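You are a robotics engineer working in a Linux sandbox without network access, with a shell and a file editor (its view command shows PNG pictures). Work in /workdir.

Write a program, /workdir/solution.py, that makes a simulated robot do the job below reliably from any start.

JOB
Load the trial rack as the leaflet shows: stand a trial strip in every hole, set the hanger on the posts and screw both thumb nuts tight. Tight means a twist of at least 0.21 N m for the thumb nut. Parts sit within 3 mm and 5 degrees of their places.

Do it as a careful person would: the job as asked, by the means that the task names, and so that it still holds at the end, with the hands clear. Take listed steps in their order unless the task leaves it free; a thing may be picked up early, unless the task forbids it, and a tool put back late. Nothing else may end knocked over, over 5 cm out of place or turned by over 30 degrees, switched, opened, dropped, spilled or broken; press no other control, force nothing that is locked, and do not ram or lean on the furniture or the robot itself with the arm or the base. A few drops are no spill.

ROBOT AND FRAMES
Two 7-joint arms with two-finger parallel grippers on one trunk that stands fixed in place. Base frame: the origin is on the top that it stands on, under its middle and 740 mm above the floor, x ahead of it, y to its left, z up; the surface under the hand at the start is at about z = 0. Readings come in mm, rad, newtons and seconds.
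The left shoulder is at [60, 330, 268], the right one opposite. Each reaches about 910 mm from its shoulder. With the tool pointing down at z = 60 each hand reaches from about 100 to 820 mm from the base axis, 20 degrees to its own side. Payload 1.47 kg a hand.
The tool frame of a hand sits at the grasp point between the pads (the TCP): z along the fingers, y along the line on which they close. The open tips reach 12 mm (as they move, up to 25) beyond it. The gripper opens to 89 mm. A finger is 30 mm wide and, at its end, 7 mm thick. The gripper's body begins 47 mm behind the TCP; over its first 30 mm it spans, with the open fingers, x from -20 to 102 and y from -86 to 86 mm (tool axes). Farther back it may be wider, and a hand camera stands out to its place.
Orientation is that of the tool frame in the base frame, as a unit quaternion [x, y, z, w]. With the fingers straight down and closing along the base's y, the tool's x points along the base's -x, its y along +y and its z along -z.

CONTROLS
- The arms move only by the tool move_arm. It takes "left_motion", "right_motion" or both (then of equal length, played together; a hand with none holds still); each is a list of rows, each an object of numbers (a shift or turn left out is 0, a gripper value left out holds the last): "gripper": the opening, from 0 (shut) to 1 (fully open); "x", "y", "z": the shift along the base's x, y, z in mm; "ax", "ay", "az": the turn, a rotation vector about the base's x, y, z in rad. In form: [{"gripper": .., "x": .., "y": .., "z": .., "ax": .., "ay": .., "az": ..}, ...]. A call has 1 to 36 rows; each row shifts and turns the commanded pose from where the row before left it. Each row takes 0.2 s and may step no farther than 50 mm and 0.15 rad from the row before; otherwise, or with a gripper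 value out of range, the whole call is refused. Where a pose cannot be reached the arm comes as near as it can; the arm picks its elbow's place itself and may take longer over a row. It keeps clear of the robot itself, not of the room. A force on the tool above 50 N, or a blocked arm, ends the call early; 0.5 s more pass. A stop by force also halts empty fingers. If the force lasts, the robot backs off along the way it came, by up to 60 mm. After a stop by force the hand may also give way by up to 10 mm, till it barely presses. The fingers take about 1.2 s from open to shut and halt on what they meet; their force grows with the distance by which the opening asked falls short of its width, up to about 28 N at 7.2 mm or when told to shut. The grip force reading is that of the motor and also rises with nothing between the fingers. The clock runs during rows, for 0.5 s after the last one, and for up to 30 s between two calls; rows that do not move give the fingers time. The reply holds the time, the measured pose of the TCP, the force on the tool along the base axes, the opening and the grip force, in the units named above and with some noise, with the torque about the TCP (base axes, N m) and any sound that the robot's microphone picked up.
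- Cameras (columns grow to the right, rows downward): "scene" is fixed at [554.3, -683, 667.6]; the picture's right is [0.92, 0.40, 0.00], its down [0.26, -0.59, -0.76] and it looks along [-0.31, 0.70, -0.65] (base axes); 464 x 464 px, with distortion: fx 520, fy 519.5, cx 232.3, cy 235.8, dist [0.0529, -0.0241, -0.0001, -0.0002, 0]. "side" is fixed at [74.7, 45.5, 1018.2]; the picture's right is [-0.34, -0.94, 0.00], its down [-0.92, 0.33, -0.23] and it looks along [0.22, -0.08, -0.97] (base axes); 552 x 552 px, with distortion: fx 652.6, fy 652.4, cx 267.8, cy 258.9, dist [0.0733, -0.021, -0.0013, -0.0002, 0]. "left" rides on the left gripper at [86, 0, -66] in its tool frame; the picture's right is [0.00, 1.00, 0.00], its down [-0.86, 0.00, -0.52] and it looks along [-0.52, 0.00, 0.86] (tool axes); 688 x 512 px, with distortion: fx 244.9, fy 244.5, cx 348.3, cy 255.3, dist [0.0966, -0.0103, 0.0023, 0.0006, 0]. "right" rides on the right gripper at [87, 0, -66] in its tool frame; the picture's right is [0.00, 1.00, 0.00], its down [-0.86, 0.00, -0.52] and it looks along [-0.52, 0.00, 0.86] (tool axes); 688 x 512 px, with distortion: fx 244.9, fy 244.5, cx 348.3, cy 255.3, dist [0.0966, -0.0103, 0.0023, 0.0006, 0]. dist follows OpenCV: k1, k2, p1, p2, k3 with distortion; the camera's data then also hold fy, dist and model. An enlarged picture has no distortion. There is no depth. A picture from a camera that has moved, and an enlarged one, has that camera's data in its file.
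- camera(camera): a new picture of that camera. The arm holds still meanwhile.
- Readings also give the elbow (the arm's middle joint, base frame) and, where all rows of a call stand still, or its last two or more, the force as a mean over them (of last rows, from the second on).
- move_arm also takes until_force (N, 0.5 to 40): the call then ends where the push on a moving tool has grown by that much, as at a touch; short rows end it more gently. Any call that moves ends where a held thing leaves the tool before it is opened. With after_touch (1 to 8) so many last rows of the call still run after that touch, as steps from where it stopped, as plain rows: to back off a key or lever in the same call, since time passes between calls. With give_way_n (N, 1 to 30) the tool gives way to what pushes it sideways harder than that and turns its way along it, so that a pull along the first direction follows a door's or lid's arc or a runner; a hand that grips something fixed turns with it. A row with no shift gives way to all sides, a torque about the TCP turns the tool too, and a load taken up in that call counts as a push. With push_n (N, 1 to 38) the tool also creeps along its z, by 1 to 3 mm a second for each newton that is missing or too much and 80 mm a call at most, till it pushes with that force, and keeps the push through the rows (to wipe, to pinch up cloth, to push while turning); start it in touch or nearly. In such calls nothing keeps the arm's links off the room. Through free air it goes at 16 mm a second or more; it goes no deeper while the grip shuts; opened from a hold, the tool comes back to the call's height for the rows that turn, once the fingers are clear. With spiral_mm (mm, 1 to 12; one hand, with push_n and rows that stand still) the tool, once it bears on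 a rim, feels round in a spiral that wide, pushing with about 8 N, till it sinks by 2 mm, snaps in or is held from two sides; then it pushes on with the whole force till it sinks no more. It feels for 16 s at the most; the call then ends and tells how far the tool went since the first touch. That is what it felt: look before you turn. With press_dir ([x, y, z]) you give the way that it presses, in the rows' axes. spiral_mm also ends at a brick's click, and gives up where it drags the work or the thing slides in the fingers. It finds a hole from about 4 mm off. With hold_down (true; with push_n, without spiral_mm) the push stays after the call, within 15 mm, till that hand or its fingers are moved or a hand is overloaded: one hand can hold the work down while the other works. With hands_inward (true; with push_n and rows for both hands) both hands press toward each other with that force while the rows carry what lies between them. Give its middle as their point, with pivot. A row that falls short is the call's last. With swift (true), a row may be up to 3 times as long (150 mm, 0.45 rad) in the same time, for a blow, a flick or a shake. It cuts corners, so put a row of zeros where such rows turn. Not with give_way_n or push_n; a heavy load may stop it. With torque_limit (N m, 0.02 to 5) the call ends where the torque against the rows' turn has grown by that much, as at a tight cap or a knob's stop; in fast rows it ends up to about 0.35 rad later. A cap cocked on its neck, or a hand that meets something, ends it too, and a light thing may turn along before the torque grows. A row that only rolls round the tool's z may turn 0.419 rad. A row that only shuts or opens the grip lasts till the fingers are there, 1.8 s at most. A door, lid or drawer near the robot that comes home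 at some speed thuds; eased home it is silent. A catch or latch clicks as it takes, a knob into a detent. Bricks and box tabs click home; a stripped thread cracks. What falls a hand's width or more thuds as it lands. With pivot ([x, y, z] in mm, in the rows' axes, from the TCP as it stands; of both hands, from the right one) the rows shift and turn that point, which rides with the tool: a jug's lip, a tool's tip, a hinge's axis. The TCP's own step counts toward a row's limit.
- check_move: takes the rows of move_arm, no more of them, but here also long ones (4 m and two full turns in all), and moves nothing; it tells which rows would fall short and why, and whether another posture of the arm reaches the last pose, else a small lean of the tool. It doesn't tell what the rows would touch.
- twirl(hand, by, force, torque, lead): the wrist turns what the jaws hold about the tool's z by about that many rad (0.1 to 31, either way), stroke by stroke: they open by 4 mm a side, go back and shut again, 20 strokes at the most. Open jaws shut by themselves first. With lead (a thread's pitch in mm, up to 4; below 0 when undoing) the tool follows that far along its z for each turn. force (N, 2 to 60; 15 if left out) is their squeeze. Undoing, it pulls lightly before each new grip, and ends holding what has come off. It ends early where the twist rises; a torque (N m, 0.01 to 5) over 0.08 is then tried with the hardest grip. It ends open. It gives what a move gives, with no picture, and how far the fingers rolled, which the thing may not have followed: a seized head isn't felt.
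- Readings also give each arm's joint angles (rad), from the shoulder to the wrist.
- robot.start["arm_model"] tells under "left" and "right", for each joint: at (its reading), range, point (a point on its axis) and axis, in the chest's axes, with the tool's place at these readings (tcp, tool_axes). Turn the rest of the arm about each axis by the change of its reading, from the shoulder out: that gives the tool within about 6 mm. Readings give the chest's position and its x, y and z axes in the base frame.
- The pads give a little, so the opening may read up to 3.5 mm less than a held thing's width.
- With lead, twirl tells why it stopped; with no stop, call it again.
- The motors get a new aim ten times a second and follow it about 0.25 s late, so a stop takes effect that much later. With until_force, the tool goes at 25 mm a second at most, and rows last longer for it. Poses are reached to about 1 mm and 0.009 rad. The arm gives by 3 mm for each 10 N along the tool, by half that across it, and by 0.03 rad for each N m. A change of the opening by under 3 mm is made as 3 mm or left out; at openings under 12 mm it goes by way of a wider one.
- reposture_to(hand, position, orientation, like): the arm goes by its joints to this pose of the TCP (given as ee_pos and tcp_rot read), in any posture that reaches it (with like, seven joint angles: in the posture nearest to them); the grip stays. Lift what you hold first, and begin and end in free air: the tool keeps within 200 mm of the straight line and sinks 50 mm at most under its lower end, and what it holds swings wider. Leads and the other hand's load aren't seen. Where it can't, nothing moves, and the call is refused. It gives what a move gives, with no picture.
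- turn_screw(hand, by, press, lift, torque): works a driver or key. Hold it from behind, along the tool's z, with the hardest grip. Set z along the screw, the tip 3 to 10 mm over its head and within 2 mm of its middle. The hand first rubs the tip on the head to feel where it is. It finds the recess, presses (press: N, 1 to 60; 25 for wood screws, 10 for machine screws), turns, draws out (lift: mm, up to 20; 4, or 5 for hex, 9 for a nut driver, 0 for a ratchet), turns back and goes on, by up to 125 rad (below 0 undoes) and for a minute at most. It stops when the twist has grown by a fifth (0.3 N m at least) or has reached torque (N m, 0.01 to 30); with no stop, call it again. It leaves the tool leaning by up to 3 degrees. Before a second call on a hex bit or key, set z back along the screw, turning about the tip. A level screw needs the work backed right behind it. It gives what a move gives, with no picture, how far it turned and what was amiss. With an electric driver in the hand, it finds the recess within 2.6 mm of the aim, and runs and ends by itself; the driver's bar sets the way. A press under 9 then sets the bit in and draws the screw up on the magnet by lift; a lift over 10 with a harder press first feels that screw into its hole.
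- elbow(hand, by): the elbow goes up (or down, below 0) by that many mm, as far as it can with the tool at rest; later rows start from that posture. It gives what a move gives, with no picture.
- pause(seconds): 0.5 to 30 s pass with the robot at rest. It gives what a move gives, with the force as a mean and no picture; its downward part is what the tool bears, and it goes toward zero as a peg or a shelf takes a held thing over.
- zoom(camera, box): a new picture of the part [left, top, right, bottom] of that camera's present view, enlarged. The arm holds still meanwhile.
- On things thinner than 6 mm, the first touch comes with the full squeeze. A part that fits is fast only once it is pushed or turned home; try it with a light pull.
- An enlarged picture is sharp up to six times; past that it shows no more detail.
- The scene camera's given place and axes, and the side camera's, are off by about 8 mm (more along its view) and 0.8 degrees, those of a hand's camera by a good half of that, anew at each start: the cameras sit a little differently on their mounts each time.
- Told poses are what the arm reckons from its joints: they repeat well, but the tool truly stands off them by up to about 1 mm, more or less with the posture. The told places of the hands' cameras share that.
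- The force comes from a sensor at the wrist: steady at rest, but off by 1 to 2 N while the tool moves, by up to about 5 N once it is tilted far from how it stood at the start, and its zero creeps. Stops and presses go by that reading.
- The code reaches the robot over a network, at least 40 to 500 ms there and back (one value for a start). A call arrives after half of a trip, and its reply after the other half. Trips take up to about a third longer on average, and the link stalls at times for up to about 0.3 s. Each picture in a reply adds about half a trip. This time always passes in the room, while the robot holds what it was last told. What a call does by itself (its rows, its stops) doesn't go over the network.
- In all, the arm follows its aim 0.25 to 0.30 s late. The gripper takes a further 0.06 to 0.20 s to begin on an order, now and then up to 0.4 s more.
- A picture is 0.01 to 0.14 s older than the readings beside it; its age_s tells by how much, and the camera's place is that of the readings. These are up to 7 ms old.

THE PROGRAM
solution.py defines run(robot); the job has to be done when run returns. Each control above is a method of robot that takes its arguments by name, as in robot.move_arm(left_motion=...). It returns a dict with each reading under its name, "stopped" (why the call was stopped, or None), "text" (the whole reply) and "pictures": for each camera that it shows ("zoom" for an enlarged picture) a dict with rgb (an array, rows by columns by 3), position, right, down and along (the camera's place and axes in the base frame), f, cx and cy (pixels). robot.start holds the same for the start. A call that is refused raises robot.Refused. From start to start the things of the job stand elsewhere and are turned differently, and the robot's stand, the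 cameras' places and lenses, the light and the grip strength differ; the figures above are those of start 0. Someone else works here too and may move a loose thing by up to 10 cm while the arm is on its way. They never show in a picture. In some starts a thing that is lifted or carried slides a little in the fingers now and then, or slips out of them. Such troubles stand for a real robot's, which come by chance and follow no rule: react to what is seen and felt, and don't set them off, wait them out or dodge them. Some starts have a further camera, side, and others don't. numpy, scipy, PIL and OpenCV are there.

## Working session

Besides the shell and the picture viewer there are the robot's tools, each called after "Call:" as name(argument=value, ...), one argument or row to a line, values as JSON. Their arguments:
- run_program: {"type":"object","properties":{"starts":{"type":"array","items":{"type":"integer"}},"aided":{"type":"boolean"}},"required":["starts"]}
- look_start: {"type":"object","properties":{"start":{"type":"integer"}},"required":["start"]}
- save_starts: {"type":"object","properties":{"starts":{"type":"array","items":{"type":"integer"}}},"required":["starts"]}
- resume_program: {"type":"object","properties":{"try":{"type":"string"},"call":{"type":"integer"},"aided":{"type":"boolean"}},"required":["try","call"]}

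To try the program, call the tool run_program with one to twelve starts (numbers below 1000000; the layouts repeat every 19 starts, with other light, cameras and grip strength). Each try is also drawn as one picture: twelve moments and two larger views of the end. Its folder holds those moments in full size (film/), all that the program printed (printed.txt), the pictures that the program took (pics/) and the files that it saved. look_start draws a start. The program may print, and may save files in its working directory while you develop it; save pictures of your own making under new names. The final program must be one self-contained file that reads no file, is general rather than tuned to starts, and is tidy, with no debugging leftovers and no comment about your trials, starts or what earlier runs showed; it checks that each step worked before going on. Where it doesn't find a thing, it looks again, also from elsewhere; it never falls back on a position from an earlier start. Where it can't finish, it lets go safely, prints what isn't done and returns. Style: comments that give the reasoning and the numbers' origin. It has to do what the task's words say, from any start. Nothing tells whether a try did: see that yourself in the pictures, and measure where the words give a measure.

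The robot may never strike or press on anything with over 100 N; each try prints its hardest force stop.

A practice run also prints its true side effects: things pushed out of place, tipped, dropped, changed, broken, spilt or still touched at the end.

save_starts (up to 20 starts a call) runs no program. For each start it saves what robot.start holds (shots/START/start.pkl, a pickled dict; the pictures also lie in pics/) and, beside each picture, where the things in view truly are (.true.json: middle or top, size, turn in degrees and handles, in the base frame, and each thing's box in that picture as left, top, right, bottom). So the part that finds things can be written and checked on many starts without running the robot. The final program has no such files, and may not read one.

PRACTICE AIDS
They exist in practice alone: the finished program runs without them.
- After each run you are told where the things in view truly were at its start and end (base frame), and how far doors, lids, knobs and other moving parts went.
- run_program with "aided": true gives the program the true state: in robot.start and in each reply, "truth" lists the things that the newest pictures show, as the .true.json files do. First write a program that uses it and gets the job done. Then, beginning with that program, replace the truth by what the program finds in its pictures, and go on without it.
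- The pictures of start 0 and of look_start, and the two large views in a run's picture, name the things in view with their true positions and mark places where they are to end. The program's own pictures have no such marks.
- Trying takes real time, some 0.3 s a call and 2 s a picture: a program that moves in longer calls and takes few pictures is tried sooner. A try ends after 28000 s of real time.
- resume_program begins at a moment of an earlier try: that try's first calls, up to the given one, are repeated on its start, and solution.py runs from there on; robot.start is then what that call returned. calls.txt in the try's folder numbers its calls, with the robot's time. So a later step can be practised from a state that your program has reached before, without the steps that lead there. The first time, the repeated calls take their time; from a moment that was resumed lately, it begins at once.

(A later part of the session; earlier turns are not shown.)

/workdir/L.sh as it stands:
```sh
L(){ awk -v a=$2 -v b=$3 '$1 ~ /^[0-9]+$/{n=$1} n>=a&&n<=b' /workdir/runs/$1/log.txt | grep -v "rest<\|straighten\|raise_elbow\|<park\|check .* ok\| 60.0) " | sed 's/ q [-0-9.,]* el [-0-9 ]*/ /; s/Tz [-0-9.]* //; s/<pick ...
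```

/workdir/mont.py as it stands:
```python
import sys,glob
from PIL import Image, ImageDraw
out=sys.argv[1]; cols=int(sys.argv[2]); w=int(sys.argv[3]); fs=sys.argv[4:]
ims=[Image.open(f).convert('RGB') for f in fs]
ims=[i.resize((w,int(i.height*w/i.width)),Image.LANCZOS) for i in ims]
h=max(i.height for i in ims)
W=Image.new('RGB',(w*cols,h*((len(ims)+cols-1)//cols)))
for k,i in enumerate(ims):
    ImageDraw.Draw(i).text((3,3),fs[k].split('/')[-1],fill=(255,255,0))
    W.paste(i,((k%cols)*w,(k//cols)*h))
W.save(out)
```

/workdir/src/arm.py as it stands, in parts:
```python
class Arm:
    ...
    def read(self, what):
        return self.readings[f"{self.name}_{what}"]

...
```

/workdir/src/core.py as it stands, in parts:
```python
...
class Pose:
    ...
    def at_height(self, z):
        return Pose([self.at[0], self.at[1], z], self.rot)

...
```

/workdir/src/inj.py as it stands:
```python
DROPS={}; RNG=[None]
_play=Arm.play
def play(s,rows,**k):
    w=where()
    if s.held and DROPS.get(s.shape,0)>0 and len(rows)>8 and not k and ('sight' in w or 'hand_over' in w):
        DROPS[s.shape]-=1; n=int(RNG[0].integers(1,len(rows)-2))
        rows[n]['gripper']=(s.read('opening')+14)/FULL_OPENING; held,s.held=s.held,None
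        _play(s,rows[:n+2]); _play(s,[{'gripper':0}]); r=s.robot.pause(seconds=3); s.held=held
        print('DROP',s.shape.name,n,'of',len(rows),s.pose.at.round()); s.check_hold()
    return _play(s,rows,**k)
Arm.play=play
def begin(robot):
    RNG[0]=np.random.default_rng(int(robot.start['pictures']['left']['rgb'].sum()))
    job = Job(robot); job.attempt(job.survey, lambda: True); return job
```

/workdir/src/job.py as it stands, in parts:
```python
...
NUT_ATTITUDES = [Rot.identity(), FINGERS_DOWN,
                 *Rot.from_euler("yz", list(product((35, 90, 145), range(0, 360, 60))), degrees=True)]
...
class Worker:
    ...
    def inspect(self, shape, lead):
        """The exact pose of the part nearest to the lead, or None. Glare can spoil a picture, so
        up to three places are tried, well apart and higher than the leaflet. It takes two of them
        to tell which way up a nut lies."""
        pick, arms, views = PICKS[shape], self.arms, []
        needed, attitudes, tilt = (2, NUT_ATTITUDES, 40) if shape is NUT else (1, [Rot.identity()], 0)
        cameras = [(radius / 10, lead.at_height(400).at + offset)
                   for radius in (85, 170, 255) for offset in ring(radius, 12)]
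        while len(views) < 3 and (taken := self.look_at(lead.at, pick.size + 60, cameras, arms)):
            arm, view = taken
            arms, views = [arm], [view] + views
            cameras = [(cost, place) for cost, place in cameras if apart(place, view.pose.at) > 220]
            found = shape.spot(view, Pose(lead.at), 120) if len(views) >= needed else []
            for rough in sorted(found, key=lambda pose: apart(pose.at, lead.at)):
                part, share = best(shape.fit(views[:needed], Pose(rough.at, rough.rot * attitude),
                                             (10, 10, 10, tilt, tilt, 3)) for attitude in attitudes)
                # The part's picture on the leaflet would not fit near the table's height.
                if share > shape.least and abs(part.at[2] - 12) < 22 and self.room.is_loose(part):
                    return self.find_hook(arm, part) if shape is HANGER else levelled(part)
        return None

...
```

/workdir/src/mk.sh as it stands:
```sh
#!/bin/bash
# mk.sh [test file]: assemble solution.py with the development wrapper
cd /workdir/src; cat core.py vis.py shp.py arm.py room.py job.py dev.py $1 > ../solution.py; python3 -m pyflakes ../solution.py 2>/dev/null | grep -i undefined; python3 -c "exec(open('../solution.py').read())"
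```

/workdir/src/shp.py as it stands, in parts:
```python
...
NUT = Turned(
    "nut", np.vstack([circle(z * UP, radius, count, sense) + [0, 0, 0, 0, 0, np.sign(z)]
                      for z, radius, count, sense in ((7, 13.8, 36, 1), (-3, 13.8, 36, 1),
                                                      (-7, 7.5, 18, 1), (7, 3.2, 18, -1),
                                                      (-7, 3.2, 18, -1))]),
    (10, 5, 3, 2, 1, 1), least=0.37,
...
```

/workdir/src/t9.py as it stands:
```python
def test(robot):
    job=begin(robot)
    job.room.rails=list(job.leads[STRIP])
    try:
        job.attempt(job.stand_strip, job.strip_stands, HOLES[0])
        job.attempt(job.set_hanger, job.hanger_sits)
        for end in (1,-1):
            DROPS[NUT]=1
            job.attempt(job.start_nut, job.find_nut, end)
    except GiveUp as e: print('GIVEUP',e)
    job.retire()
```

Call:
run_program(
  starts=[122,123,130,97,98,95],
  aided=true,
)

```text
start 122: the program ran to its end; ended at 279 s after 177 calls; force stops 0; side effects: none; picture: runs/029_start122/film.png
truly, at the start (base frame, mm): trial strip middle [249.0, 265.0, 14.0], turned -95.0 degrees; trial strip middle [286.0, 261.0, 14.0], turned -90.0 degrees; trial strip middle [316.0, 262.0, 14.0], turned -89.0 degrees; trial strip middle [350.0, 268.0, 14.0], turned -85.0 degrees; trial strip middle [384.0, 267.0, 14.0], turned -87.0 degrees; trial strip middle [418.0, 261.0, 14.0], turned -89.0 degrees; trial strip middle [452.0, 270.0, 14.0], turned -85.0 degrees; trial strip middle [265.0, -208.0, 14.0], turned -93.0 degrees; trial strip middle [301.0, -203.0, 14.0], turned -93.0 degrees; trial strip middle [339.0, -205.0, 14.0], turned -93.0 degrees; trial strip middle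 [367.0, -203.0, 14.0], turned -95.0 degrees; trial strip middle [401.0, -203.0, 14.0], turned -95.0 degrees; trial strip middle [435.0, -203.0, 14.0], turned -90.0 degrees; rack hanger middle [235.0, 29.0, 66.0], turned -88.0 degrees; thumb nut middle [209.0, 193.0, 7.0], turned -107.0 degrees; thumb nut middle [437.0, 85.0, 7.0], turned 7.0 degrees
truly, at the end (base frame, mm): trial strip middle [249.0, 265.0, 14.0], turned -95.0 degrees; trial strip middle [286.0, 261.0, 14.0], turned -90.0 degrees; trial strip middle [316.0, 262.0, 14.0], turned -89.0 degrees; trial strip middle [350.0, 268.0, 14.0], turned -85.0 degrees; trial strip middle [384.0, 267.0, 14.0], turned -87.0 degrees; trial strip middle [418.0, 261.0, 14.0], turned -89.0 degrees; trial strip middle [452.0, 270.0, 14.0], turned -85.0 degrees; trial strip middle [265.0, -208.0, 14.0], turned -93.0 degrees; trial strip middle [301.0, -203.0, 14.0], turned -93.0 degrees; trial strip middle [339.0, -205.0, 14.0], turned -93.0 degrees; trial strip middle [367.0, -203.0, 14.0], turned -95.0 degrees; trial strip middle [401.0, -203.0, 14.0], turned -95.0 degrees; trial strip middle [365.0, -25.0, 60.0], turned 107.0 degrees; rack hanger middle [356.0, 30.0, 178.0], turned -90.0 degrees; thumb nut middle [209.0, 193.0, 7.0], turned -107.0 degrees; thumb nut middle [420.0, 35.0, 7.0], turned 133.0 degrees
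[150] Trying again: the nut is not where it was seen.
[177] 66, in travel
    arm.move(*self.route(arm, goal), opening=opening)
    ~~~~~~~~^^^^^^^^^^^^^^^^^^^^^^^^^^^^^^^^^^^^^^^^^
  File "solution.py", line 449, in move
    stopped = self.play(self.plan(goals, opening))
  File "solution.py", line 1350, in play
    _play(s,rows[:n+2]); _play(s,[{'gripper':0}]); r=s.robot.pause(seconds=3); s.held=held
                                                     ~~~~~~~~~~~~~^^^^^^^^^^^
  File "solution.py", line 1308, in call
    h=kw['hand'] if 'hand' in kw else 'left' if 'left_motion' in kw or kw.get('camera')=='left' else 'right' if 'right_motion' in kw or 'camera' in kw else sys._getframe(1).f_locals['self'].name
                                                                                                                                                            ~~~~~~~~~~~~~~~~~~~~~~~~~^^^^^^^^
KeyError: "local variable ''self'' is not defined"

real 359 s

start 123: the program ran to its end; ended at 307 s after 153 calls; force stops 0; side effects: none; picture: runs/029_start123/film.png
truly, at the start (base frame, mm): trial strip middle [248.0, 214.0, 14.0], turned -91.0 degrees; trial strip middle [278.0, 210.0, 14.0], turned -96.0 degrees; trial strip middle [317.0, 216.0, 14.0], turned -92.0 degrees; trial strip middle [350.0, 218.0, 14.0], turned -85.0 degrees; trial strip middle [392.0, 216.0, 14.0], turned -83.0 degrees; trial strip middle [418.0, 211.0, 14.0], turned -89.0 degrees; trial strip middle [452.0, 220.0, 14.0], turned -85.0 degrees; trial strip middle [252.0, -261.0, 14.0], turned -90.0 degrees; trial strip middle [299.0, -258.0, 14.0], turned -93.0 degrees; trial strip middle [333.0, -255.0, 14.0], turned -89.0 degrees; trial strip middle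 [367.0, -253.0, 14.0], turned -95.0 degrees; trial strip middle [401.0, -253.0, 14.0], turned -95.0 degrees; trial strip middle [435.0, -253.0, 14.0], turned -90.0 degrees; rack hanger middle [113.0, -135.0, 66.0], turned -162.0 degrees; thumb nut middle [599.0, 234.0, 7.0], turned 142.0 degrees; thumb nut middle [460.0, -119.0, 7.0], turned 26.0 degrees
truly, at the end (base frame, mm): trial strip middle [248.0, 214.0, 14.0], turned -91.0 degrees; trial strip middle [278.0, 210.0, 14.0], turned -96.0 degrees; trial strip middle [317.0, 216.0, 14.0], turned -92.0 degrees; trial strip middle [350.0, 218.0, 14.0], turned -85.0 degrees; trial strip middle [392.0, 216.0, 14.0], turned -83.0 degrees; trial strip middle [418.0, 211.0, 14.0], turned -89.0 degrees; trial strip middle [452.0, 220.0, 14.0], turned -85.0 degrees; trial strip middle [252.0, -261.0, 14.0], turned -90.0 degrees; trial strip middle [299.0, -258.0, 14.0], turned -93.0 degrees; trial strip middle [333.0, -255.0, 14.0], turned -89.0 degrees; trial strip middle [367.0, -253.0, 14.0], turned -95.0 degrees; trial strip middle [401.0, -253.0, 14.0], turned -95.0 degrees; trial strip middle [366.0, -75.0, 60.0], turned 163.0 degrees; rack hanger middle [355.0, -21.0, 178.0], turned -90.0 degrees; thumb nut middle [599.0, 234.0, 7.0], turned 142.0 degrees; thumb nut middle [453.0, 86.0, 7.0], turned 96.0 degrees
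[153] 66, in travel
    arm.move(*self.route(arm, goal), opening=opening)
    ~~~~~~~~^^^^^^^^^^^^^^^^^^^^^^^^^^^^^^^^^^^^^^^^^
  File "solution.py", line 449, in move
    stopped = self.play(self.plan(goals, opening))
  File "solution.py", line 1350, in play
    _play(s,rows[:n+2]); _play(s,[{'gripper':0}]); r=s.robot.pause(seconds=3); s.held=held
                                                     ~~~~~~~~~~~~~^^^^^^^^^^^
  File "solution.py", line 1308, in call
    h=kw['hand'] if 'hand' in kw else 'left' if 'left_motion' in kw or kw.get('camera')=='left' else 'right' if 'right_motion' in kw or 'camera' in kw else sys._getframe(1).f_locals['self'].name
                                                                                                                                                            ~~~~~~~~~~~~~~~~~~~~~~~~~^^^^^^^^
KeyError: "local variable ''self'' is not defined"

real 383 s

start 130: the program ran to its end; ended at 255 s after 154 calls; force stops 0; side effects: none; picture: runs/029_start130/film.png
truly, at the start (base frame, mm): trial strip middle [147.0, 113.0, 14.0], turned -91.0 degrees; trial strip middle [182.0, 111.0, 14.0], turned -90.0 degrees; trial strip middle [216.0, 112.0, 14.0], turned -89.0 degrees; trial strip middle [250.0, 118.0, 14.0], turned -85.0 degrees; trial strip middle [284.0, 117.0, 14.0], turned -87.0 degrees; trial strip middle [318.0, 111.0, 14.0], turned -89.0 degrees; trial strip middle [352.0, 120.0, 14.0], turned -85.0 degrees; trial strip middle [170.0, -359.0, 14.0], turned -92.0 degrees; trial strip middle [199.0, -358.0, 14.0], turned -93.0 degrees; trial strip middle [238.0, -355.0, 14.0], turned -84.0 degrees; trial strip middle [267.0, -353.0, 14.0], turned -95.0 degrees; trial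 strip middle [301.0, -353.0, 14.0], turned -95.0 degrees; trial strip middle [355.0, -353.0, 14.0], turned -83.0 degrees; rack hanger middle [140.0, -55.0, 66.0], turned -90.0 degrees; thumb nut middle [69.0, -217.0, 7.0], turned 76.0 degrees; thumb nut middle [377.0, -177.0, 7.0], turned -99.0 degrees
truly, at the end (base frame, mm): trial strip middle [147.0, 113.0, 14.0], turned -91.0 degrees; trial strip middle [182.0, 111.0, 14.0], turned -90.0 degrees; trial strip middle [216.0, 112.0, 14.0], turned -89.0 degrees; trial strip middle [250.0, 118.0, 14.0], turned -85.0 degrees; trial strip middle [284.0, 117.0, 14.0], turned -87.0 degrees; trial strip middle [318.0, 111.0, 14.0], turned -89.0 degrees; trial strip middle [352.0, 120.0, 14.0], turned -85.0 degrees; trial strip middle [170.0, -359.0, 14.0], turned -92.0 degrees; trial strip middle [199.0, -358.0, 14.0], turned -93.0 degrees; trial strip middle [238.0, -355.0, 14.0], turned -84.0 degrees; trial strip middle [267.0, -353.0, 14.0], turned -95.0 degrees; trial strip middle [301.0, -353.0, 14.0], turned -95.0 degrees; trial strip middle [266.0, -174.0, 60.0], turned -161.0 degrees; rack hanger middle [255.0, -119.0, 178.0], turned -90.0 degrees; thumb nut middle [69.0, -217.0, 7.0], turned 76.0 degrees; thumb nut middle [377.0, -179.0, 7.0], turned -121.0 degrees
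[154] 66, in travel
    arm.move(*self.route(arm, goal), opening=opening)
    ~~~~~~~~^^^^^^^^^^^^^^^^^^^^^^^^^^^^^^^^^^^^^^^^^
  File "solution.py", line 449, in move
    stopped = self.play(self.plan(goals, opening))
  File "solution.py", line 1350, in play
    _play(s,rows[:n+2]); _play(s,[{'gripper':0}]); r=s.robot.pause(seconds=3); s.held=held
                                                     ~~~~~~~~~~~~~^^^^^^^^^^^
  File "solution.py", line 1308, in call
    h=kw['hand'] if 'hand' in kw else 'left' if 'left_motion' in kw or kw.get('camera')=='left' else 'right' if 'right_motion' in kw or 'camera' in kw else sys._getframe(1).f_locals['self'].name
                                                                                                                                                            ~~~~~~~~~~~~~~~~~~~~~~~~~^^^^^^^^
KeyError: "local variable ''self'' is not defined"

real 335 s

start 97: the program ran to its end; ended at 301 s after 165 calls; force stops 0; side effects: trial nut on the floor; picture: runs/029_start97/film.png
truly, at the start (base frame, mm): trial strip middle [201.0, 216.0, 14.0], turned -88.0 degrees; trial strip middle [228.0, 211.0, 14.0], turned -88.0 degrees; trial strip middle [263.0, 214.0, 14.0], turned -91.0 degrees; trial strip middle [300.0, 217.0, 14.0], turned -83.0 degrees; trial strip middle [334.0, 217.0, 14.0], turned -87.0 degrees; trial strip middle [368.0, 211.0, 14.0], turned -89.0 degrees; trial strip middle [402.0, 220.0, 14.0], turned -85.0 degrees; trial strip middle [205.0, -261.0, 14.0], turned -98.0 degrees; trial strip middle [246.0, -254.0, 14.0], turned -97.0 degrees; trial strip middle [283.0, -255.0, 14.0], turned -89.0 degrees; trial strip middle [312.0, -254.0, 14.0], turned -92.0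 degrees; trial strip middle [352.0, -254.0, 14.0], turned -91.0 degrees; trial strip middle [385.0, -253.0, 14.0], turned -90.0 degrees; rack hanger middle [204.0, -51.0, 66.0], turned 86.0 degrees; thumb nut middle [234.0, 103.0, 7.0], turned -36.0 degrees; thumb nut middle [112.0, -82.0, 7.0], turned -27.0 degrees
truly, at the end (base frame, mm): trial strip middle [201.0, 216.0, 14.0], turned -88.0 degrees; trial strip middle [228.0, 211.0, 14.0], turned -88.0 degrees; trial strip middle [263.0, 214.0, 14.0], turned -91.0 degrees; trial strip middle [300.0, 217.0, 14.0], turned -83.0 degrees; trial strip middle [334.0, 217.0, 14.0], turned -87.0 degrees; trial strip middle [368.0, 211.0, 14.0], turned -89.0 degrees; trial strip middle [402.0, 220.0, 14.0], turned -85.0 degrees; trial strip middle [205.0, -261.0, 14.0], turned -98.0 degrees; trial strip middle [246.0, -254.0, 14.0], turned -97.0 degrees; trial strip middle [283.0, -255.0, 14.0], turned -89.0 degrees; trial strip middle [312.0, -254.0, 14.0], turned -92.0 degrees; trial strip middle [352.0, -254.0, 14.0], turned -91.0 degrees; trial strip middle [316.0, -75.0, 60.0], turned -158.0 degrees; rack hanger middle [306.0, -19.0, 178.0], turned -90.0 degrees; thumb nut middle [234.0, 103.0, 7.0], turned -36.0 degrees; thumb nut middle [-1382.0, -1306.0, -733.0], turned -25.0 degrees
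[165] 66, in travel
    arm.move(*self.route(arm, goal), opening=opening)
    ~~~~~~~~^^^^^^^^^^^^^^^^^^^^^^^^^^^^^^^^^^^^^^^^^
  File "solution.py", line 449, in move
    stopped = self.play(self.plan(goals, opening))
  File "solution.py", line 1350, in play
    _play(s,rows[:n+2]); _play(s,[{'gripper':0}]); r=s.robot.pause(seconds=3); s.held=held
                                                     ~~~~~~~~~~~~~^^^^^^^^^^^
  File "solution.py", line 1308, in call
    h=kw['hand'] if 'hand' in kw else 'left' if 'left_motion' in kw or kw.get('camera')=='left' else 'right' if 'right_motion' in kw or 'camera' in kw else sys._getframe(1).f_locals['self'].name
                                                                                                                                                            ~~~~~~~~~~~~~~~~~~~~~~~~~^^^^^^^^
KeyError: "local variable ''self'' is not defined"

real 393 s

start 98: the program ran to its end; ended at 295 s after 157 calls; force stops 0; side effects: none; picture: runs/029_start98/film.png
truly, at the start (base frame, mm): trial strip middle [248.0, 264.0, 14.0], turned -91.0 degrees; trial strip middle [289.0, 259.0, 14.0], turned -98.0 degrees; trial strip middle [316.0, 262.0, 14.0], turned -89.0 degrees; trial strip middle [344.0, 265.0, 14.0], turned -84.0 degrees; trial strip middle [384.0, 267.0, 14.0], turned -87.0 degrees; trial strip middle [423.0, 260.0, 14.0], turned -94.0 degrees; trial strip middle [452.0, 270.0, 14.0], turned -85.0 degrees; trial strip middle [265.0, -208.0, 14.0], turned -93.0 degrees; trial strip middle [299.0, -208.0, 14.0], turned -93.0 degrees; trial strip middle [333.0, -205.0, 14.0], turned -89.0 degrees; trial strip middle [362.0, -204.0, 14.0], turned -99.0 degrees; trial strip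 middle [401.0, -203.0, 14.0], turned -95.0 degrees; trial strip middle [435.0, -203.0, 14.0], turned -90.0 degrees; rack hanger middle [188.0, -34.0, 66.0], turned -140.0 degrees; thumb nut middle [474.0, 5.0, 7.0], turned 77.0 degrees; thumb nut middle [194.0, 128.0, 7.0], turned 123.0 degrees
truly, at the end (base frame, mm): trial strip middle [248.0, 264.0, 14.0], turned -91.0 degrees; trial strip middle [289.0, 259.0, 14.0], turned -98.0 degrees; trial strip middle [316.0, 262.0, 14.0], turned -89.0 degrees; trial strip middle [344.0, 265.0, 14.0], turned -84.0 degrees; trial strip middle [384.0, 267.0, 14.0], turned -87.0 degrees; trial strip middle [423.0, 260.0, 14.0], turned -94.0 degrees; trial strip middle [452.0, 270.0, 14.0], turned -85.0 degrees; trial strip middle [265.0, -208.0, 14.0], turned -93.0 degrees; trial strip middle [299.0, -208.0, 14.0], turned -93.0 degrees; trial strip middle [333.0, -205.0, 14.0], turned -89.0 degrees; trial strip middle [362.0, -204.0, 14.0], turned -99.0 degrees; trial strip middle [401.0, -203.0, 14.0], turned -95.0 degrees; trial strip middle [367.0, -25.0, 60.0], turned -94.0 degrees; rack hanger middle [354.0, 29.0, 178.0], turned -90.0 degrees; thumb nut middle [490.0, 134.0, 7.0], turned 110.0 degrees; thumb nut middle [194.0, 128.0, 7.0], turned 123.0 degrees
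[157] 66, in travel
    arm.move(*self.route(arm, goal), opening=opening)
    ~~~~~~~~^^^^^^^^^^^^^^^^^^^^^^^^^^^^^^^^^^^^^^^^^
  File "solution.py", line 449, in move
    stopped = self.play(self.plan(goals, opening))
  File "solution.py", line 1350, in play
    _play(s,rows[:n+2]); _play(s,[{'gripper':0}]); r=s.robot.pause(seconds=3); s.held=held
                                                     ~~~~~~~~~~~~~^^^^^^^^^^^
  File "solution.py", line 1308, in call
    h=kw['hand'] if 'hand' in kw else 'left' if 'left_motion' in kw or kw.get('camera')=='left' else 'right' if 'right_motion' in kw or 'camera' in kw else sys._getframe(1).f_locals['self'].name
                                                                                                                                                            ~~~~~~~~~~~~~~~~~~~~~~~~~^^^^^^^^
KeyError: "local variable ''self'' is not defined"

real 381 s

start 95: the program ran to its end; ended at 299 s after 150 calls; force stops 0; side effects: none; picture: runs/029_start95/film.png
truly, at the start (base frame, mm): trial strip middle [250.0, 213.0, 14.0], turned -92.0 degrees; trial strip middle [282.0, 211.0, 14.0], turned -90.0 degrees; trial strip middle [316.0, 212.0, 14.0], turned -89.0 degrees; trial strip middle [350.0, 218.0, 14.0], turned -85.0 degrees; trial strip middle [384.0, 217.0, 14.0], turned -87.0 degrees; trial strip middle [423.0, 209.0, 14.0], turned -86.0 degrees; trial strip middle [452.0, 220.0, 14.0], turned -85.0 degrees; trial strip middle [264.0, -260.0, 14.0], turned -90.0 degrees; trial strip middle [299.0, -258.0, 14.0], turned -93.0 degrees; trial strip middle [333.0, -255.0, 14.0], turned -89.0 degrees; trial strip middle [368.0, -255.0, 14.0], turned -97.0 degrees; trial strip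 middle [401.0, -253.0, 14.0], turned -95.0 degrees; trial strip middle [454.0, -253.0, 14.0], turned -87.0 degrees; rack hanger middle [124.0, -46.0, 66.0], turned 77.0 degrees; thumb nut middle [217.0, -35.0, 7.0], turned 67.0 degrees; thumb nut middle [572.0, -225.0, 7.0], turned -130.0 degrees
truly, at the end (base frame, mm): trial strip middle [250.0, 213.0, 14.0], turned -92.0 degrees; trial strip middle [282.0, 211.0, 14.0], turned -90.0 degrees; trial strip middle [316.0, 212.0, 14.0], turned -89.0 degrees; trial strip middle [350.0, 218.0, 14.0], turned -85.0 degrees; trial strip middle [384.0, 217.0, 14.0], turned -87.0 degrees; trial strip middle [423.0, 209.0, 14.0], turned -86.0 degrees; trial strip middle [452.0, 220.0, 14.0], turned -85.0 degrees; trial strip middle [264.0, -260.0, 14.0], turned -90.0 degrees; trial strip middle [299.0, -258.0, 14.0], turned -93.0 degrees; trial strip middle [333.0, -255.0, 14.0], turned -89.0 degrees; trial strip middle [368.0, -255.0, 14.0], turned -97.0 degrees; trial strip middle [401.0, -253.0, 14.0], turned -95.0 degrees; trial strip middle [366.0, -75.0, 60.0], turned -96.0 degrees; rack hanger middle [355.0, -19.0, 178.0], turned -90.0 degrees; thumb nut middle [47.0, -77.0, 13.0], turned 142.0 degrees; thumb nut middle [572.0, -225.0, 7.0], turned -130.0 degrees
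[150] 66, in travel
    arm.move(*self.route(arm, goal), opening=opening)
    ~~~~~~~~^^^^^^^^^^^^^^^^^^^^^^^^^^^^^^^^^^^^^^^^^
  File "solution.py", line 449, in move
    stopped = self.play(self.plan(goals, opening))
  File "solution.py", line 1350, in play
    _play(s,rows[:n+2]); _play(s,[{'gripper':0}]); r=s.robot.pause(seconds=3); s.held=held
                                                     ~~~~~~~~~~~~~^^^^^^^^^^^
  File "solution.py", line 1308, in call
    h=kw['hand'] if 'hand' in kw else 'left' if 'left_motion' in kw or kw.get('camera')=='left' else 'right' if 'right_motion' in kw or 'camera' in kw else sys._getframe(1).f_locals['self'].name
                                                                                                                                                            ~~~~~~~~~~~~~~~~~~~~~~~~~^^^^^^^^
KeyError: "local variable ''self'' is not defined"

real 388 s
```

```bash
cd /workdir/src && sed -i 's/r=s.robot.pause(seconds=3); /[s.rest() for _ in range(4)]; /' inj.py && . ../L.sh; L 029_start122 128 177 230
```

```text
129 192 L settle<seat<set_hanger [356.4 31.3 221.6] -0.1 [-0.5 0. ] F -0.1 0.0 -2.4 op 16.0 
130 194 L sink<seat<set_hanger [356.9 31. 213.9] 0.0 [-0.5 0.1] F -0.1 -0.2 -2.4 op 16.0 
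131 196 L sink<seat<set_hanger [356.6 30.6 199.5] -0.0 [-0.3 0.1] F -0.1 -0.1 -1.8 op 16.0 TOUCH
133 199 L grip<set_hanger [356.5 30.4 199.6] 0.0 [ 0. -0.2] F 0.1 -0.1 0.4 op 35.6 
134 200 L move<travel<hanger_sits [406.2 28.7 294.9] -0.2 [-0.2 -0.2] F -0.1 0.1 -0.1 op 35.6 
136 ZOOM 24 left look<hanger_sits
 T rack hanger (356.0, 30.0, 178.0) -90.0 0
 fit hanger [356.26 29.44 113.75] yaw 90.3 d [ 0.8 -0.12 -1.25 0. 0.69 0.37] share 0.73
138 203 L move<travel<look_at<inspect<parts [376.8 108.9 333.9] 45.1 [-0.6 -0. ] F 0.1 -0.2 0.3 op 88.8 
140 ZOOM 25 left look<look_at<inspect<parts
142 208 L move<travel<look_at<inspect<parts [330.9 20.9 334.2] -75.2 [ 0. -0.2] F 0.0 0.0 0.0 op 88.8 
144 ZOOM 26 left look<look_at<inspect<parts
 best [438.19 82.72 7.23] yaw 2.7 tilt 11.2 to 105 share 0.45 next 168 0.38
146 213 L move<travel [443.6 77.4 293.1] -45.0 [-0. -0.1] F 0.1 0.0 0.1 op 40.0 
147 220 L feel<reach_in [443.6 76.9 116.6] -45.0 [-0.1 0. ] F 0.0 -0.3 0.2 op 40.0 
148 222 L feel<reach_in [443.5 76.8 82.8] -45.0 [-0.1 0. ] F 0.0 -0.1 0.2 op 40.0 
150 ZOOM 27 left look
 fit nut [438.64 82.03 8.44] yaw 2.7 d [ 0.47 -0.92 1.03 0. 0. 0. ] share 0.37
PRINT Trying again: the nut is not where it was seen.
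153 235 R move<travel<find_nut [355. 122.8 210. ] 86.1 [-0.2 0. ] F -0.2 0.2 -0.2 op 36.8 
155 ZOOM 28 right look<find_nut
 fit nut [358.26 118.76 130.15] yaw 0.0 d [ 3.4 -3.73 5.15 0. 0. 0. ] share 0.29
159 246 L move<travel<look_at<inspect<parts [377.3 106.4 333.4] 45.0 [0.4 0.2] F 0.1 -0.4 0.0 op 88.8 
161 ZOOM 29 left look<look_at<inspect<parts
163 251 L move<travel<look_at<inspect<parts [330.8 18. 335.2] -74.9 [0.3 0.4] F 0.3 -0.1 -0.2 op 88.8 
165 ZOOM 30 left look<look_at<inspect<parts
 best [438.09 83.3 6.78] yaw 0.9 tilt 3.5 to 103 share 0.47 next 178 0.40
167 257 L move<travel [445. 87.6 293.3] 27.4 [-0.2 -0.1] F 0.1 -0.1 -0.1 op 39.6 
168 265 L feel<reach_in [445. 87.4 117.3] 27.3 [ 0.2 -0.1] F 0.2 -0.2 0.4 op 39.6 
169 267 L feel<reach_in [445.5 87.5 82.5] 27.3 [ 0.7 -0.2] F 0.0 -0.1 -0.3 op 39.6 
171 ZOOM 31 left look
 fit nut [437.85 83.5 7.06] yaw 0.9 d [-0.24 0.21 0.29 0. 0. 0. ] share 0.55
172 269 L move [444.6 87.4 77. ] 27.8 [0.2 0.2] F 0.1 -0.1 0.1 op 39.6 
173 271 L feel<reach_in [444.7 86.7 26.8] 27.7 [-0.1 -0.1] F 0.1 -0.2 -0.1 op 39.6 
174 273 L grip [444.8 86.7 26.9] 27.2 [-0.1 -0.1] F -0.2 -0.2 0.2 op 26.0 
175 274 L move<travel<sight<seat<start_nut [443.7 87. 142.9] 27.2 [-0.1 -0.1] F 0.0 -0.4 0.1 op 40.0 
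176 276 L move<travel<sight<seat<start_nut [443.7 87.1 142.5] 27.2 [-0.1 -0. ] F 0.0 0.0 0.2 op 0.0 
PRINT 66, in travel
 arm.move(*self.route(arm, goal), opening=opening)
 ~~~~~~~~^^^^^^^^^^^^^^^^^^^^^^^^^^^^^^^^^^^^^^^^^
 File "solution.py", line 449, in move
 stopped = self.play(self.plan(goals, opening))
 File "solution.py", line 1350, in play
 _play(s,rows[:n+2]); _play(s,[{'gripper':0}]); r=s.robot.pause(seconds=3); s.held=held
 ~~~~~~~~~~~~~^^^^^^^^^^^
 File "solution.py", line 1308, in call
 h=kw['hand'] if 'hand' in kw else 'left' if 'left_motion' in kw or kw.get('camera')=='left' else 'right' if 'right_motion' in kw or 'camera' in kw else sys._getframe(1).f_locals['self'].name
 ~~~~~~~~~~~~~~~~~~~~~~~~~^^^^^^^^
KeyError: "local variable ''self'' is not defined"
```

```bash
cd /workdir && for r in runs/029_*; do echo $r; grep -h "best \|fit nut\|fit hanger" $r/log.txt; done; cat z.sh; ./z.sh 3 500 029_start122:25,26,27,29,30,31
```

```text
runs/029_start122
      best [ 435.35 -203.44   15.86] yaw 90.1 tilt 0.0 to 0 share 1.00
      best [235.62  28.23   1.68] yaw 91.8 tilt 0.0 to 0 share 0.83
      fit hanger [235.57  28.11   2.19] yaw 91.7 d [-0.11  0.06  0.51  0.    0.   -0.04] share 0.97
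      best [356.09  27.4  158.74] yaw 90.0 tilt 0.6 to 173 share 0.57
      fit hanger [356.26  29.44 113.75] yaw 90.3 d [ 0.8  -0.12 -1.25  0.    0.69  0.37] share 0.73
      best [438.19  82.72   7.23] yaw 2.7 tilt 11.2 to 105 share 0.45 next 168 0.38
      fit nut [438.64  82.03   8.44] yaw 2.7 d [ 0.47 -0.92  1.03  0.    0.    0.  ] share 0.37
      fit nut [358.26 118.76 130.15] yaw 0.0 d [ 3.4  -3.73  5.15  0.    0.    0.  ] share 0.29
      best [438.09  83.3    6.78] yaw 0.9 tilt 3.5 to 103 share 0.47 next 178 0.40
      fit nut [437.85  83.5    7.06] yaw 0.9 d [-0.24  0.21  0.29  0.    0.    0.  ] share 0.55
runs/029_start123
      best [ 435.05 -252.59   15.97] yaw 90.2 tilt 0.0 to 0 share 1.00
      best [ 113.17 -134.45    1.75] yaw 18.6 tilt 0.0 to 0 share 0.75
      fit hanger [ 112.64 -133.72    2.46] yaw 18.6 d [-0.27  0.86  0.71  0.    0.    0.03] share 0.83
      best [354.63 -18.88 158.12] yaw 90.4 tilt 1.0 to 116 share 0.79
      fit hanger [354.4  -20.88 114.09] yaw 90.1 d [-1.46  0.52 -0.91  0.   -0.07  0.08] share 0.80
      best [ 459.57 -118.49    7.84] yaw 0.1 tilt 1.6 to -56 share 0.47 next 139 0.22
      fit nut [ 458.31 -118.72    7.4 ] yaw 0.1 d [-1.27 -0.22 -0.44  0.    0.    0.  ] share 0.44
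runs/029_start130
      best [ 354.43 -353.83   13.3 ] yaw 97.3 tilt 0.0 to 0 share 1.00
      best [139.32 -55.91   2.33] yaw 89.8 tilt 0.0 to 0 share 0.87
      fit hanger [139.95 -55.64   2.5 ] yaw 89.7 d [ 0.28 -0.63  0.17  0.    0.   -0.08] share 0.97
      best [ 254.33 -122.11  157.88] yaw 89.6 tilt 1.5 to 177 share 0.71
      fit hanger [ 254.46 -120.23  114.53] yaw 90.2 d [ 0.62 -0.02 -0.47  0.    0.18  0.27] share 0.88
      best [ 376.35 -178.21    6.98] yaw -0.0 tilt 0.9 to -70 share 0.46 next 172 0.36
      fit nut [ 376.62 -178.13    7.37] yaw -0.0 d [0.28 0.09 0.38 0.   0.   0.  ] share 0.55
runs/029_start95
      best [ 454.85 -252.26   15.13] yaw 92.7 tilt 0.0 to 0 share 1.00
      best [124.33 -45.39   1.85] yaw 77.2 tilt 0.0 to 0 share 0.69
      fit hanger [124.66 -45.83   2.26] yaw -102.7 d [0.36 0.43 0.41 0.   0.   0.1 ] share 0.93
      best [356.34 -19.3  157.04] yaw 89.7 tilt 0.3 to 25 share 0.81
      fit hanger [355.77 -18.05 114.06] yaw 89.6 d [ 1.45 -0.35 -0.94  0.    1.17 -0.36] share 0.63
      best [217.5  -33.94   8.08] yaw -0.9 tilt 1.9 to -31 share 0.45 next 169 0.37
      fit nut [217.99 -34.12   7.11] yaw -0.9 d [ 0.49 -0.17 -0.98  0.    0.    0.  ] share 0.51
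runs/029_start97
      best [ 384.54 -253.32   15.79] yaw 90.2 tilt 0.0 to 0 share 1.00
      best [249.16 -35.61   4.42] yaw 127.1 tilt 0.0 to 0 share 0.15
      best [205.21 -52.51   1.89] yaw 86.4 tilt 0.0 to 0 share 0.91
      fit hanger [204.08 -52.18   2.89] yaw -93.6 d [-0.26 -1.15  1.    0.    0.   -0.07] share 0.98
      best [305.67 -20.62 157.45] yaw 90.2 tilt 1.3 to -108 share 0.75
      fit hanger [305.71 -19.73 114.84] yaw 89.8 d [ 1.39 -0.48 -0.16  0.    0.45 -0.22] share 0.72
      best [234.29 101.24   5.51] yaw 60.9 tilt 13.9 to 76 share 0.41 next 23 0.26
      best [112.55 -83.03   8.6 ] yaw 115.8 tilt 1.0 to 69 share 0.48 next 177 0.41
      fit nut [112.17 -83.37   7.42] yaw 115.8 d [-0.14  0.49 -1.18  0.    0.    0.  ] share 0.54
runs/029_start98
      best [ 435.   -202.89   15.12] yaw 90.2 tilt 0.0 to 0 share 1.00
      best [187.32 -35.13   1.77] yaw 40.3 tilt 0.0 to 0 share 0.73
      fit hanger [187.93 -34.83   2.19] yaw 40.3 d [ 0.66 -0.16  0.42  0.    0.    0.04] share 0.87
      best [354.49  29.03 158.16] yaw 89.4 tilt 1.1 to 139 share 0.71
      fit hanger [354.46  28.32 114.13] yaw 90.0 d [-1.13  0.47 -0.87 -0.   -0.14  0.05] share 0.83
      best [474.15   3.47   7.54] yaw 179.9 tilt 1.1 to 56 share 0.49 next 154 0.28
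      fit nut [473.45   4.43   7.08] yaw 179.9 d [ 0.7  -0.95 -0.46  0.    0.    0.  ] share 0.47
#!/bin/bash
# z.sh cols width run:idx ...
c=$1; w=$2; shift 2; fs=""
for a in "$@"; do r=${a%%:*}; for i in $(echo ${a##*:} | tr , ' '); do fs="$fs $(ls -v /workdir/runs/$r/pics/*zoom.png | sed -n "$((i+1))p")"; done; done
python3 /workdir/mont.py /workdir/v/m1.png $c $w $fs
```

View /workdir/v/m1.png

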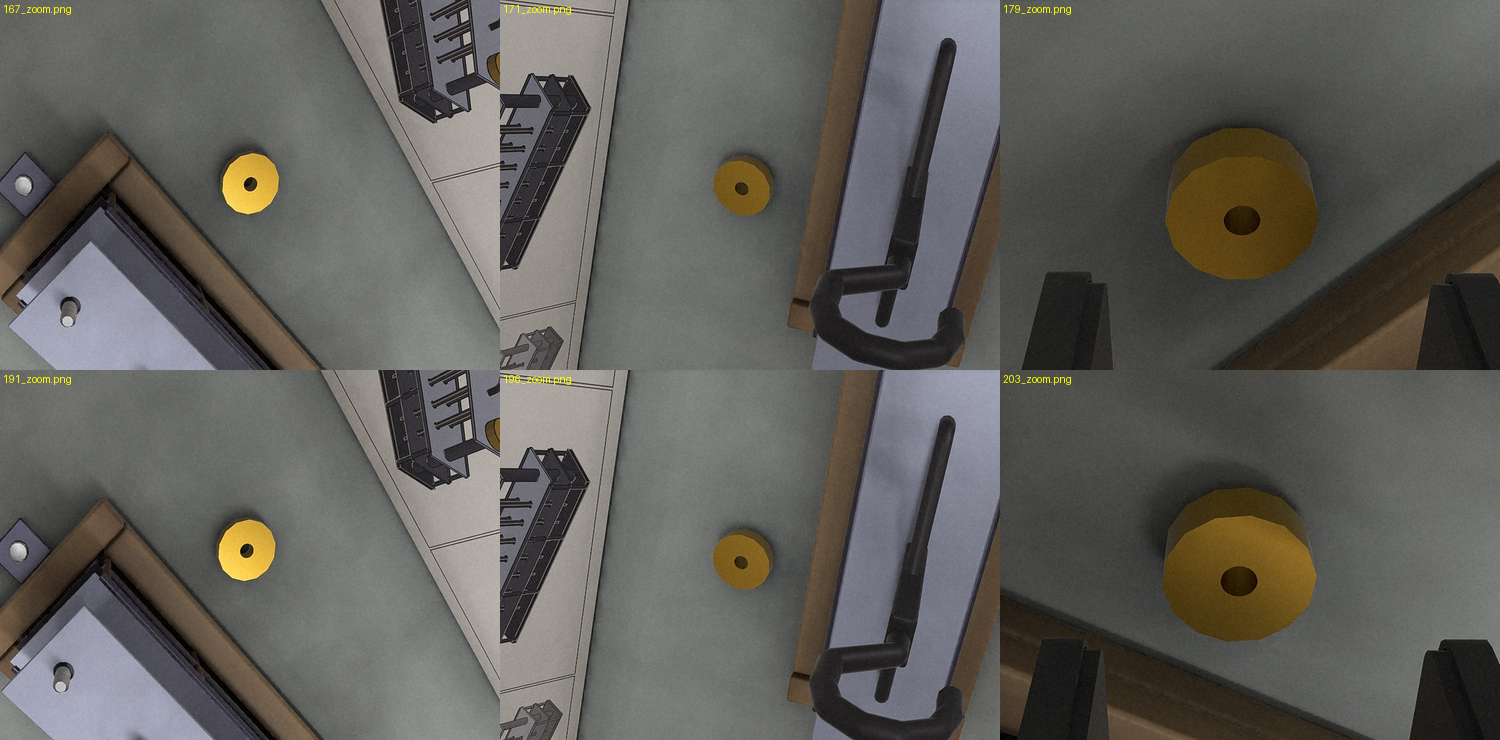

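```bash
cd /workdir/src && cat ed.py && python3 - <<'E'
s=open('job.py').read()
a='''        needed, attitudes, tilt = (2, NUT_ATTITUDES, 40) if shape is NUT else (1, [Rot.identity()], 0)
        cameras = [(radius / 10, lead.at_height(400).at + offset)
'''
b='''        needed, aside, attitudes, tilt = ((2, 255, NUT_ATTITUDES, 40) if shape is NUT
                                          else (1, 85, [Rot.identity()], 0))
        cameras = [(abs(radius - aside) / 10, lead.at_height(400).at + offset)
'''
assert a in s
s=s.replace(a,b).replace('''It takes two of them
        to tell which way up a nut lies."""''','''It takes two slanting
        views to tell which way up a nut lies."""''')
open('job.py','w').write(s)
E
grep -n "pause\|rest" inj.py; ./mk.sh "inj.py t9.py"
```

```text
def sub(f,old,new):
    s=open(f).read(); assert s.count(old)==1,(f,s.count(old),old[:60]); open(f,'w').write(s.replace(old,new))
def between(f,a,b,new):
    s=open(f).read(); i=s.index(a); j=s.index(b,i+1) if b else len(s); open(f,'w').write(s[:i]+new+s[j:])
8:        _play(s,rows[:n+2]); _play(s,[{'gripper':0}]); [s.rest() for _ in range(4)]; s.held=held
```

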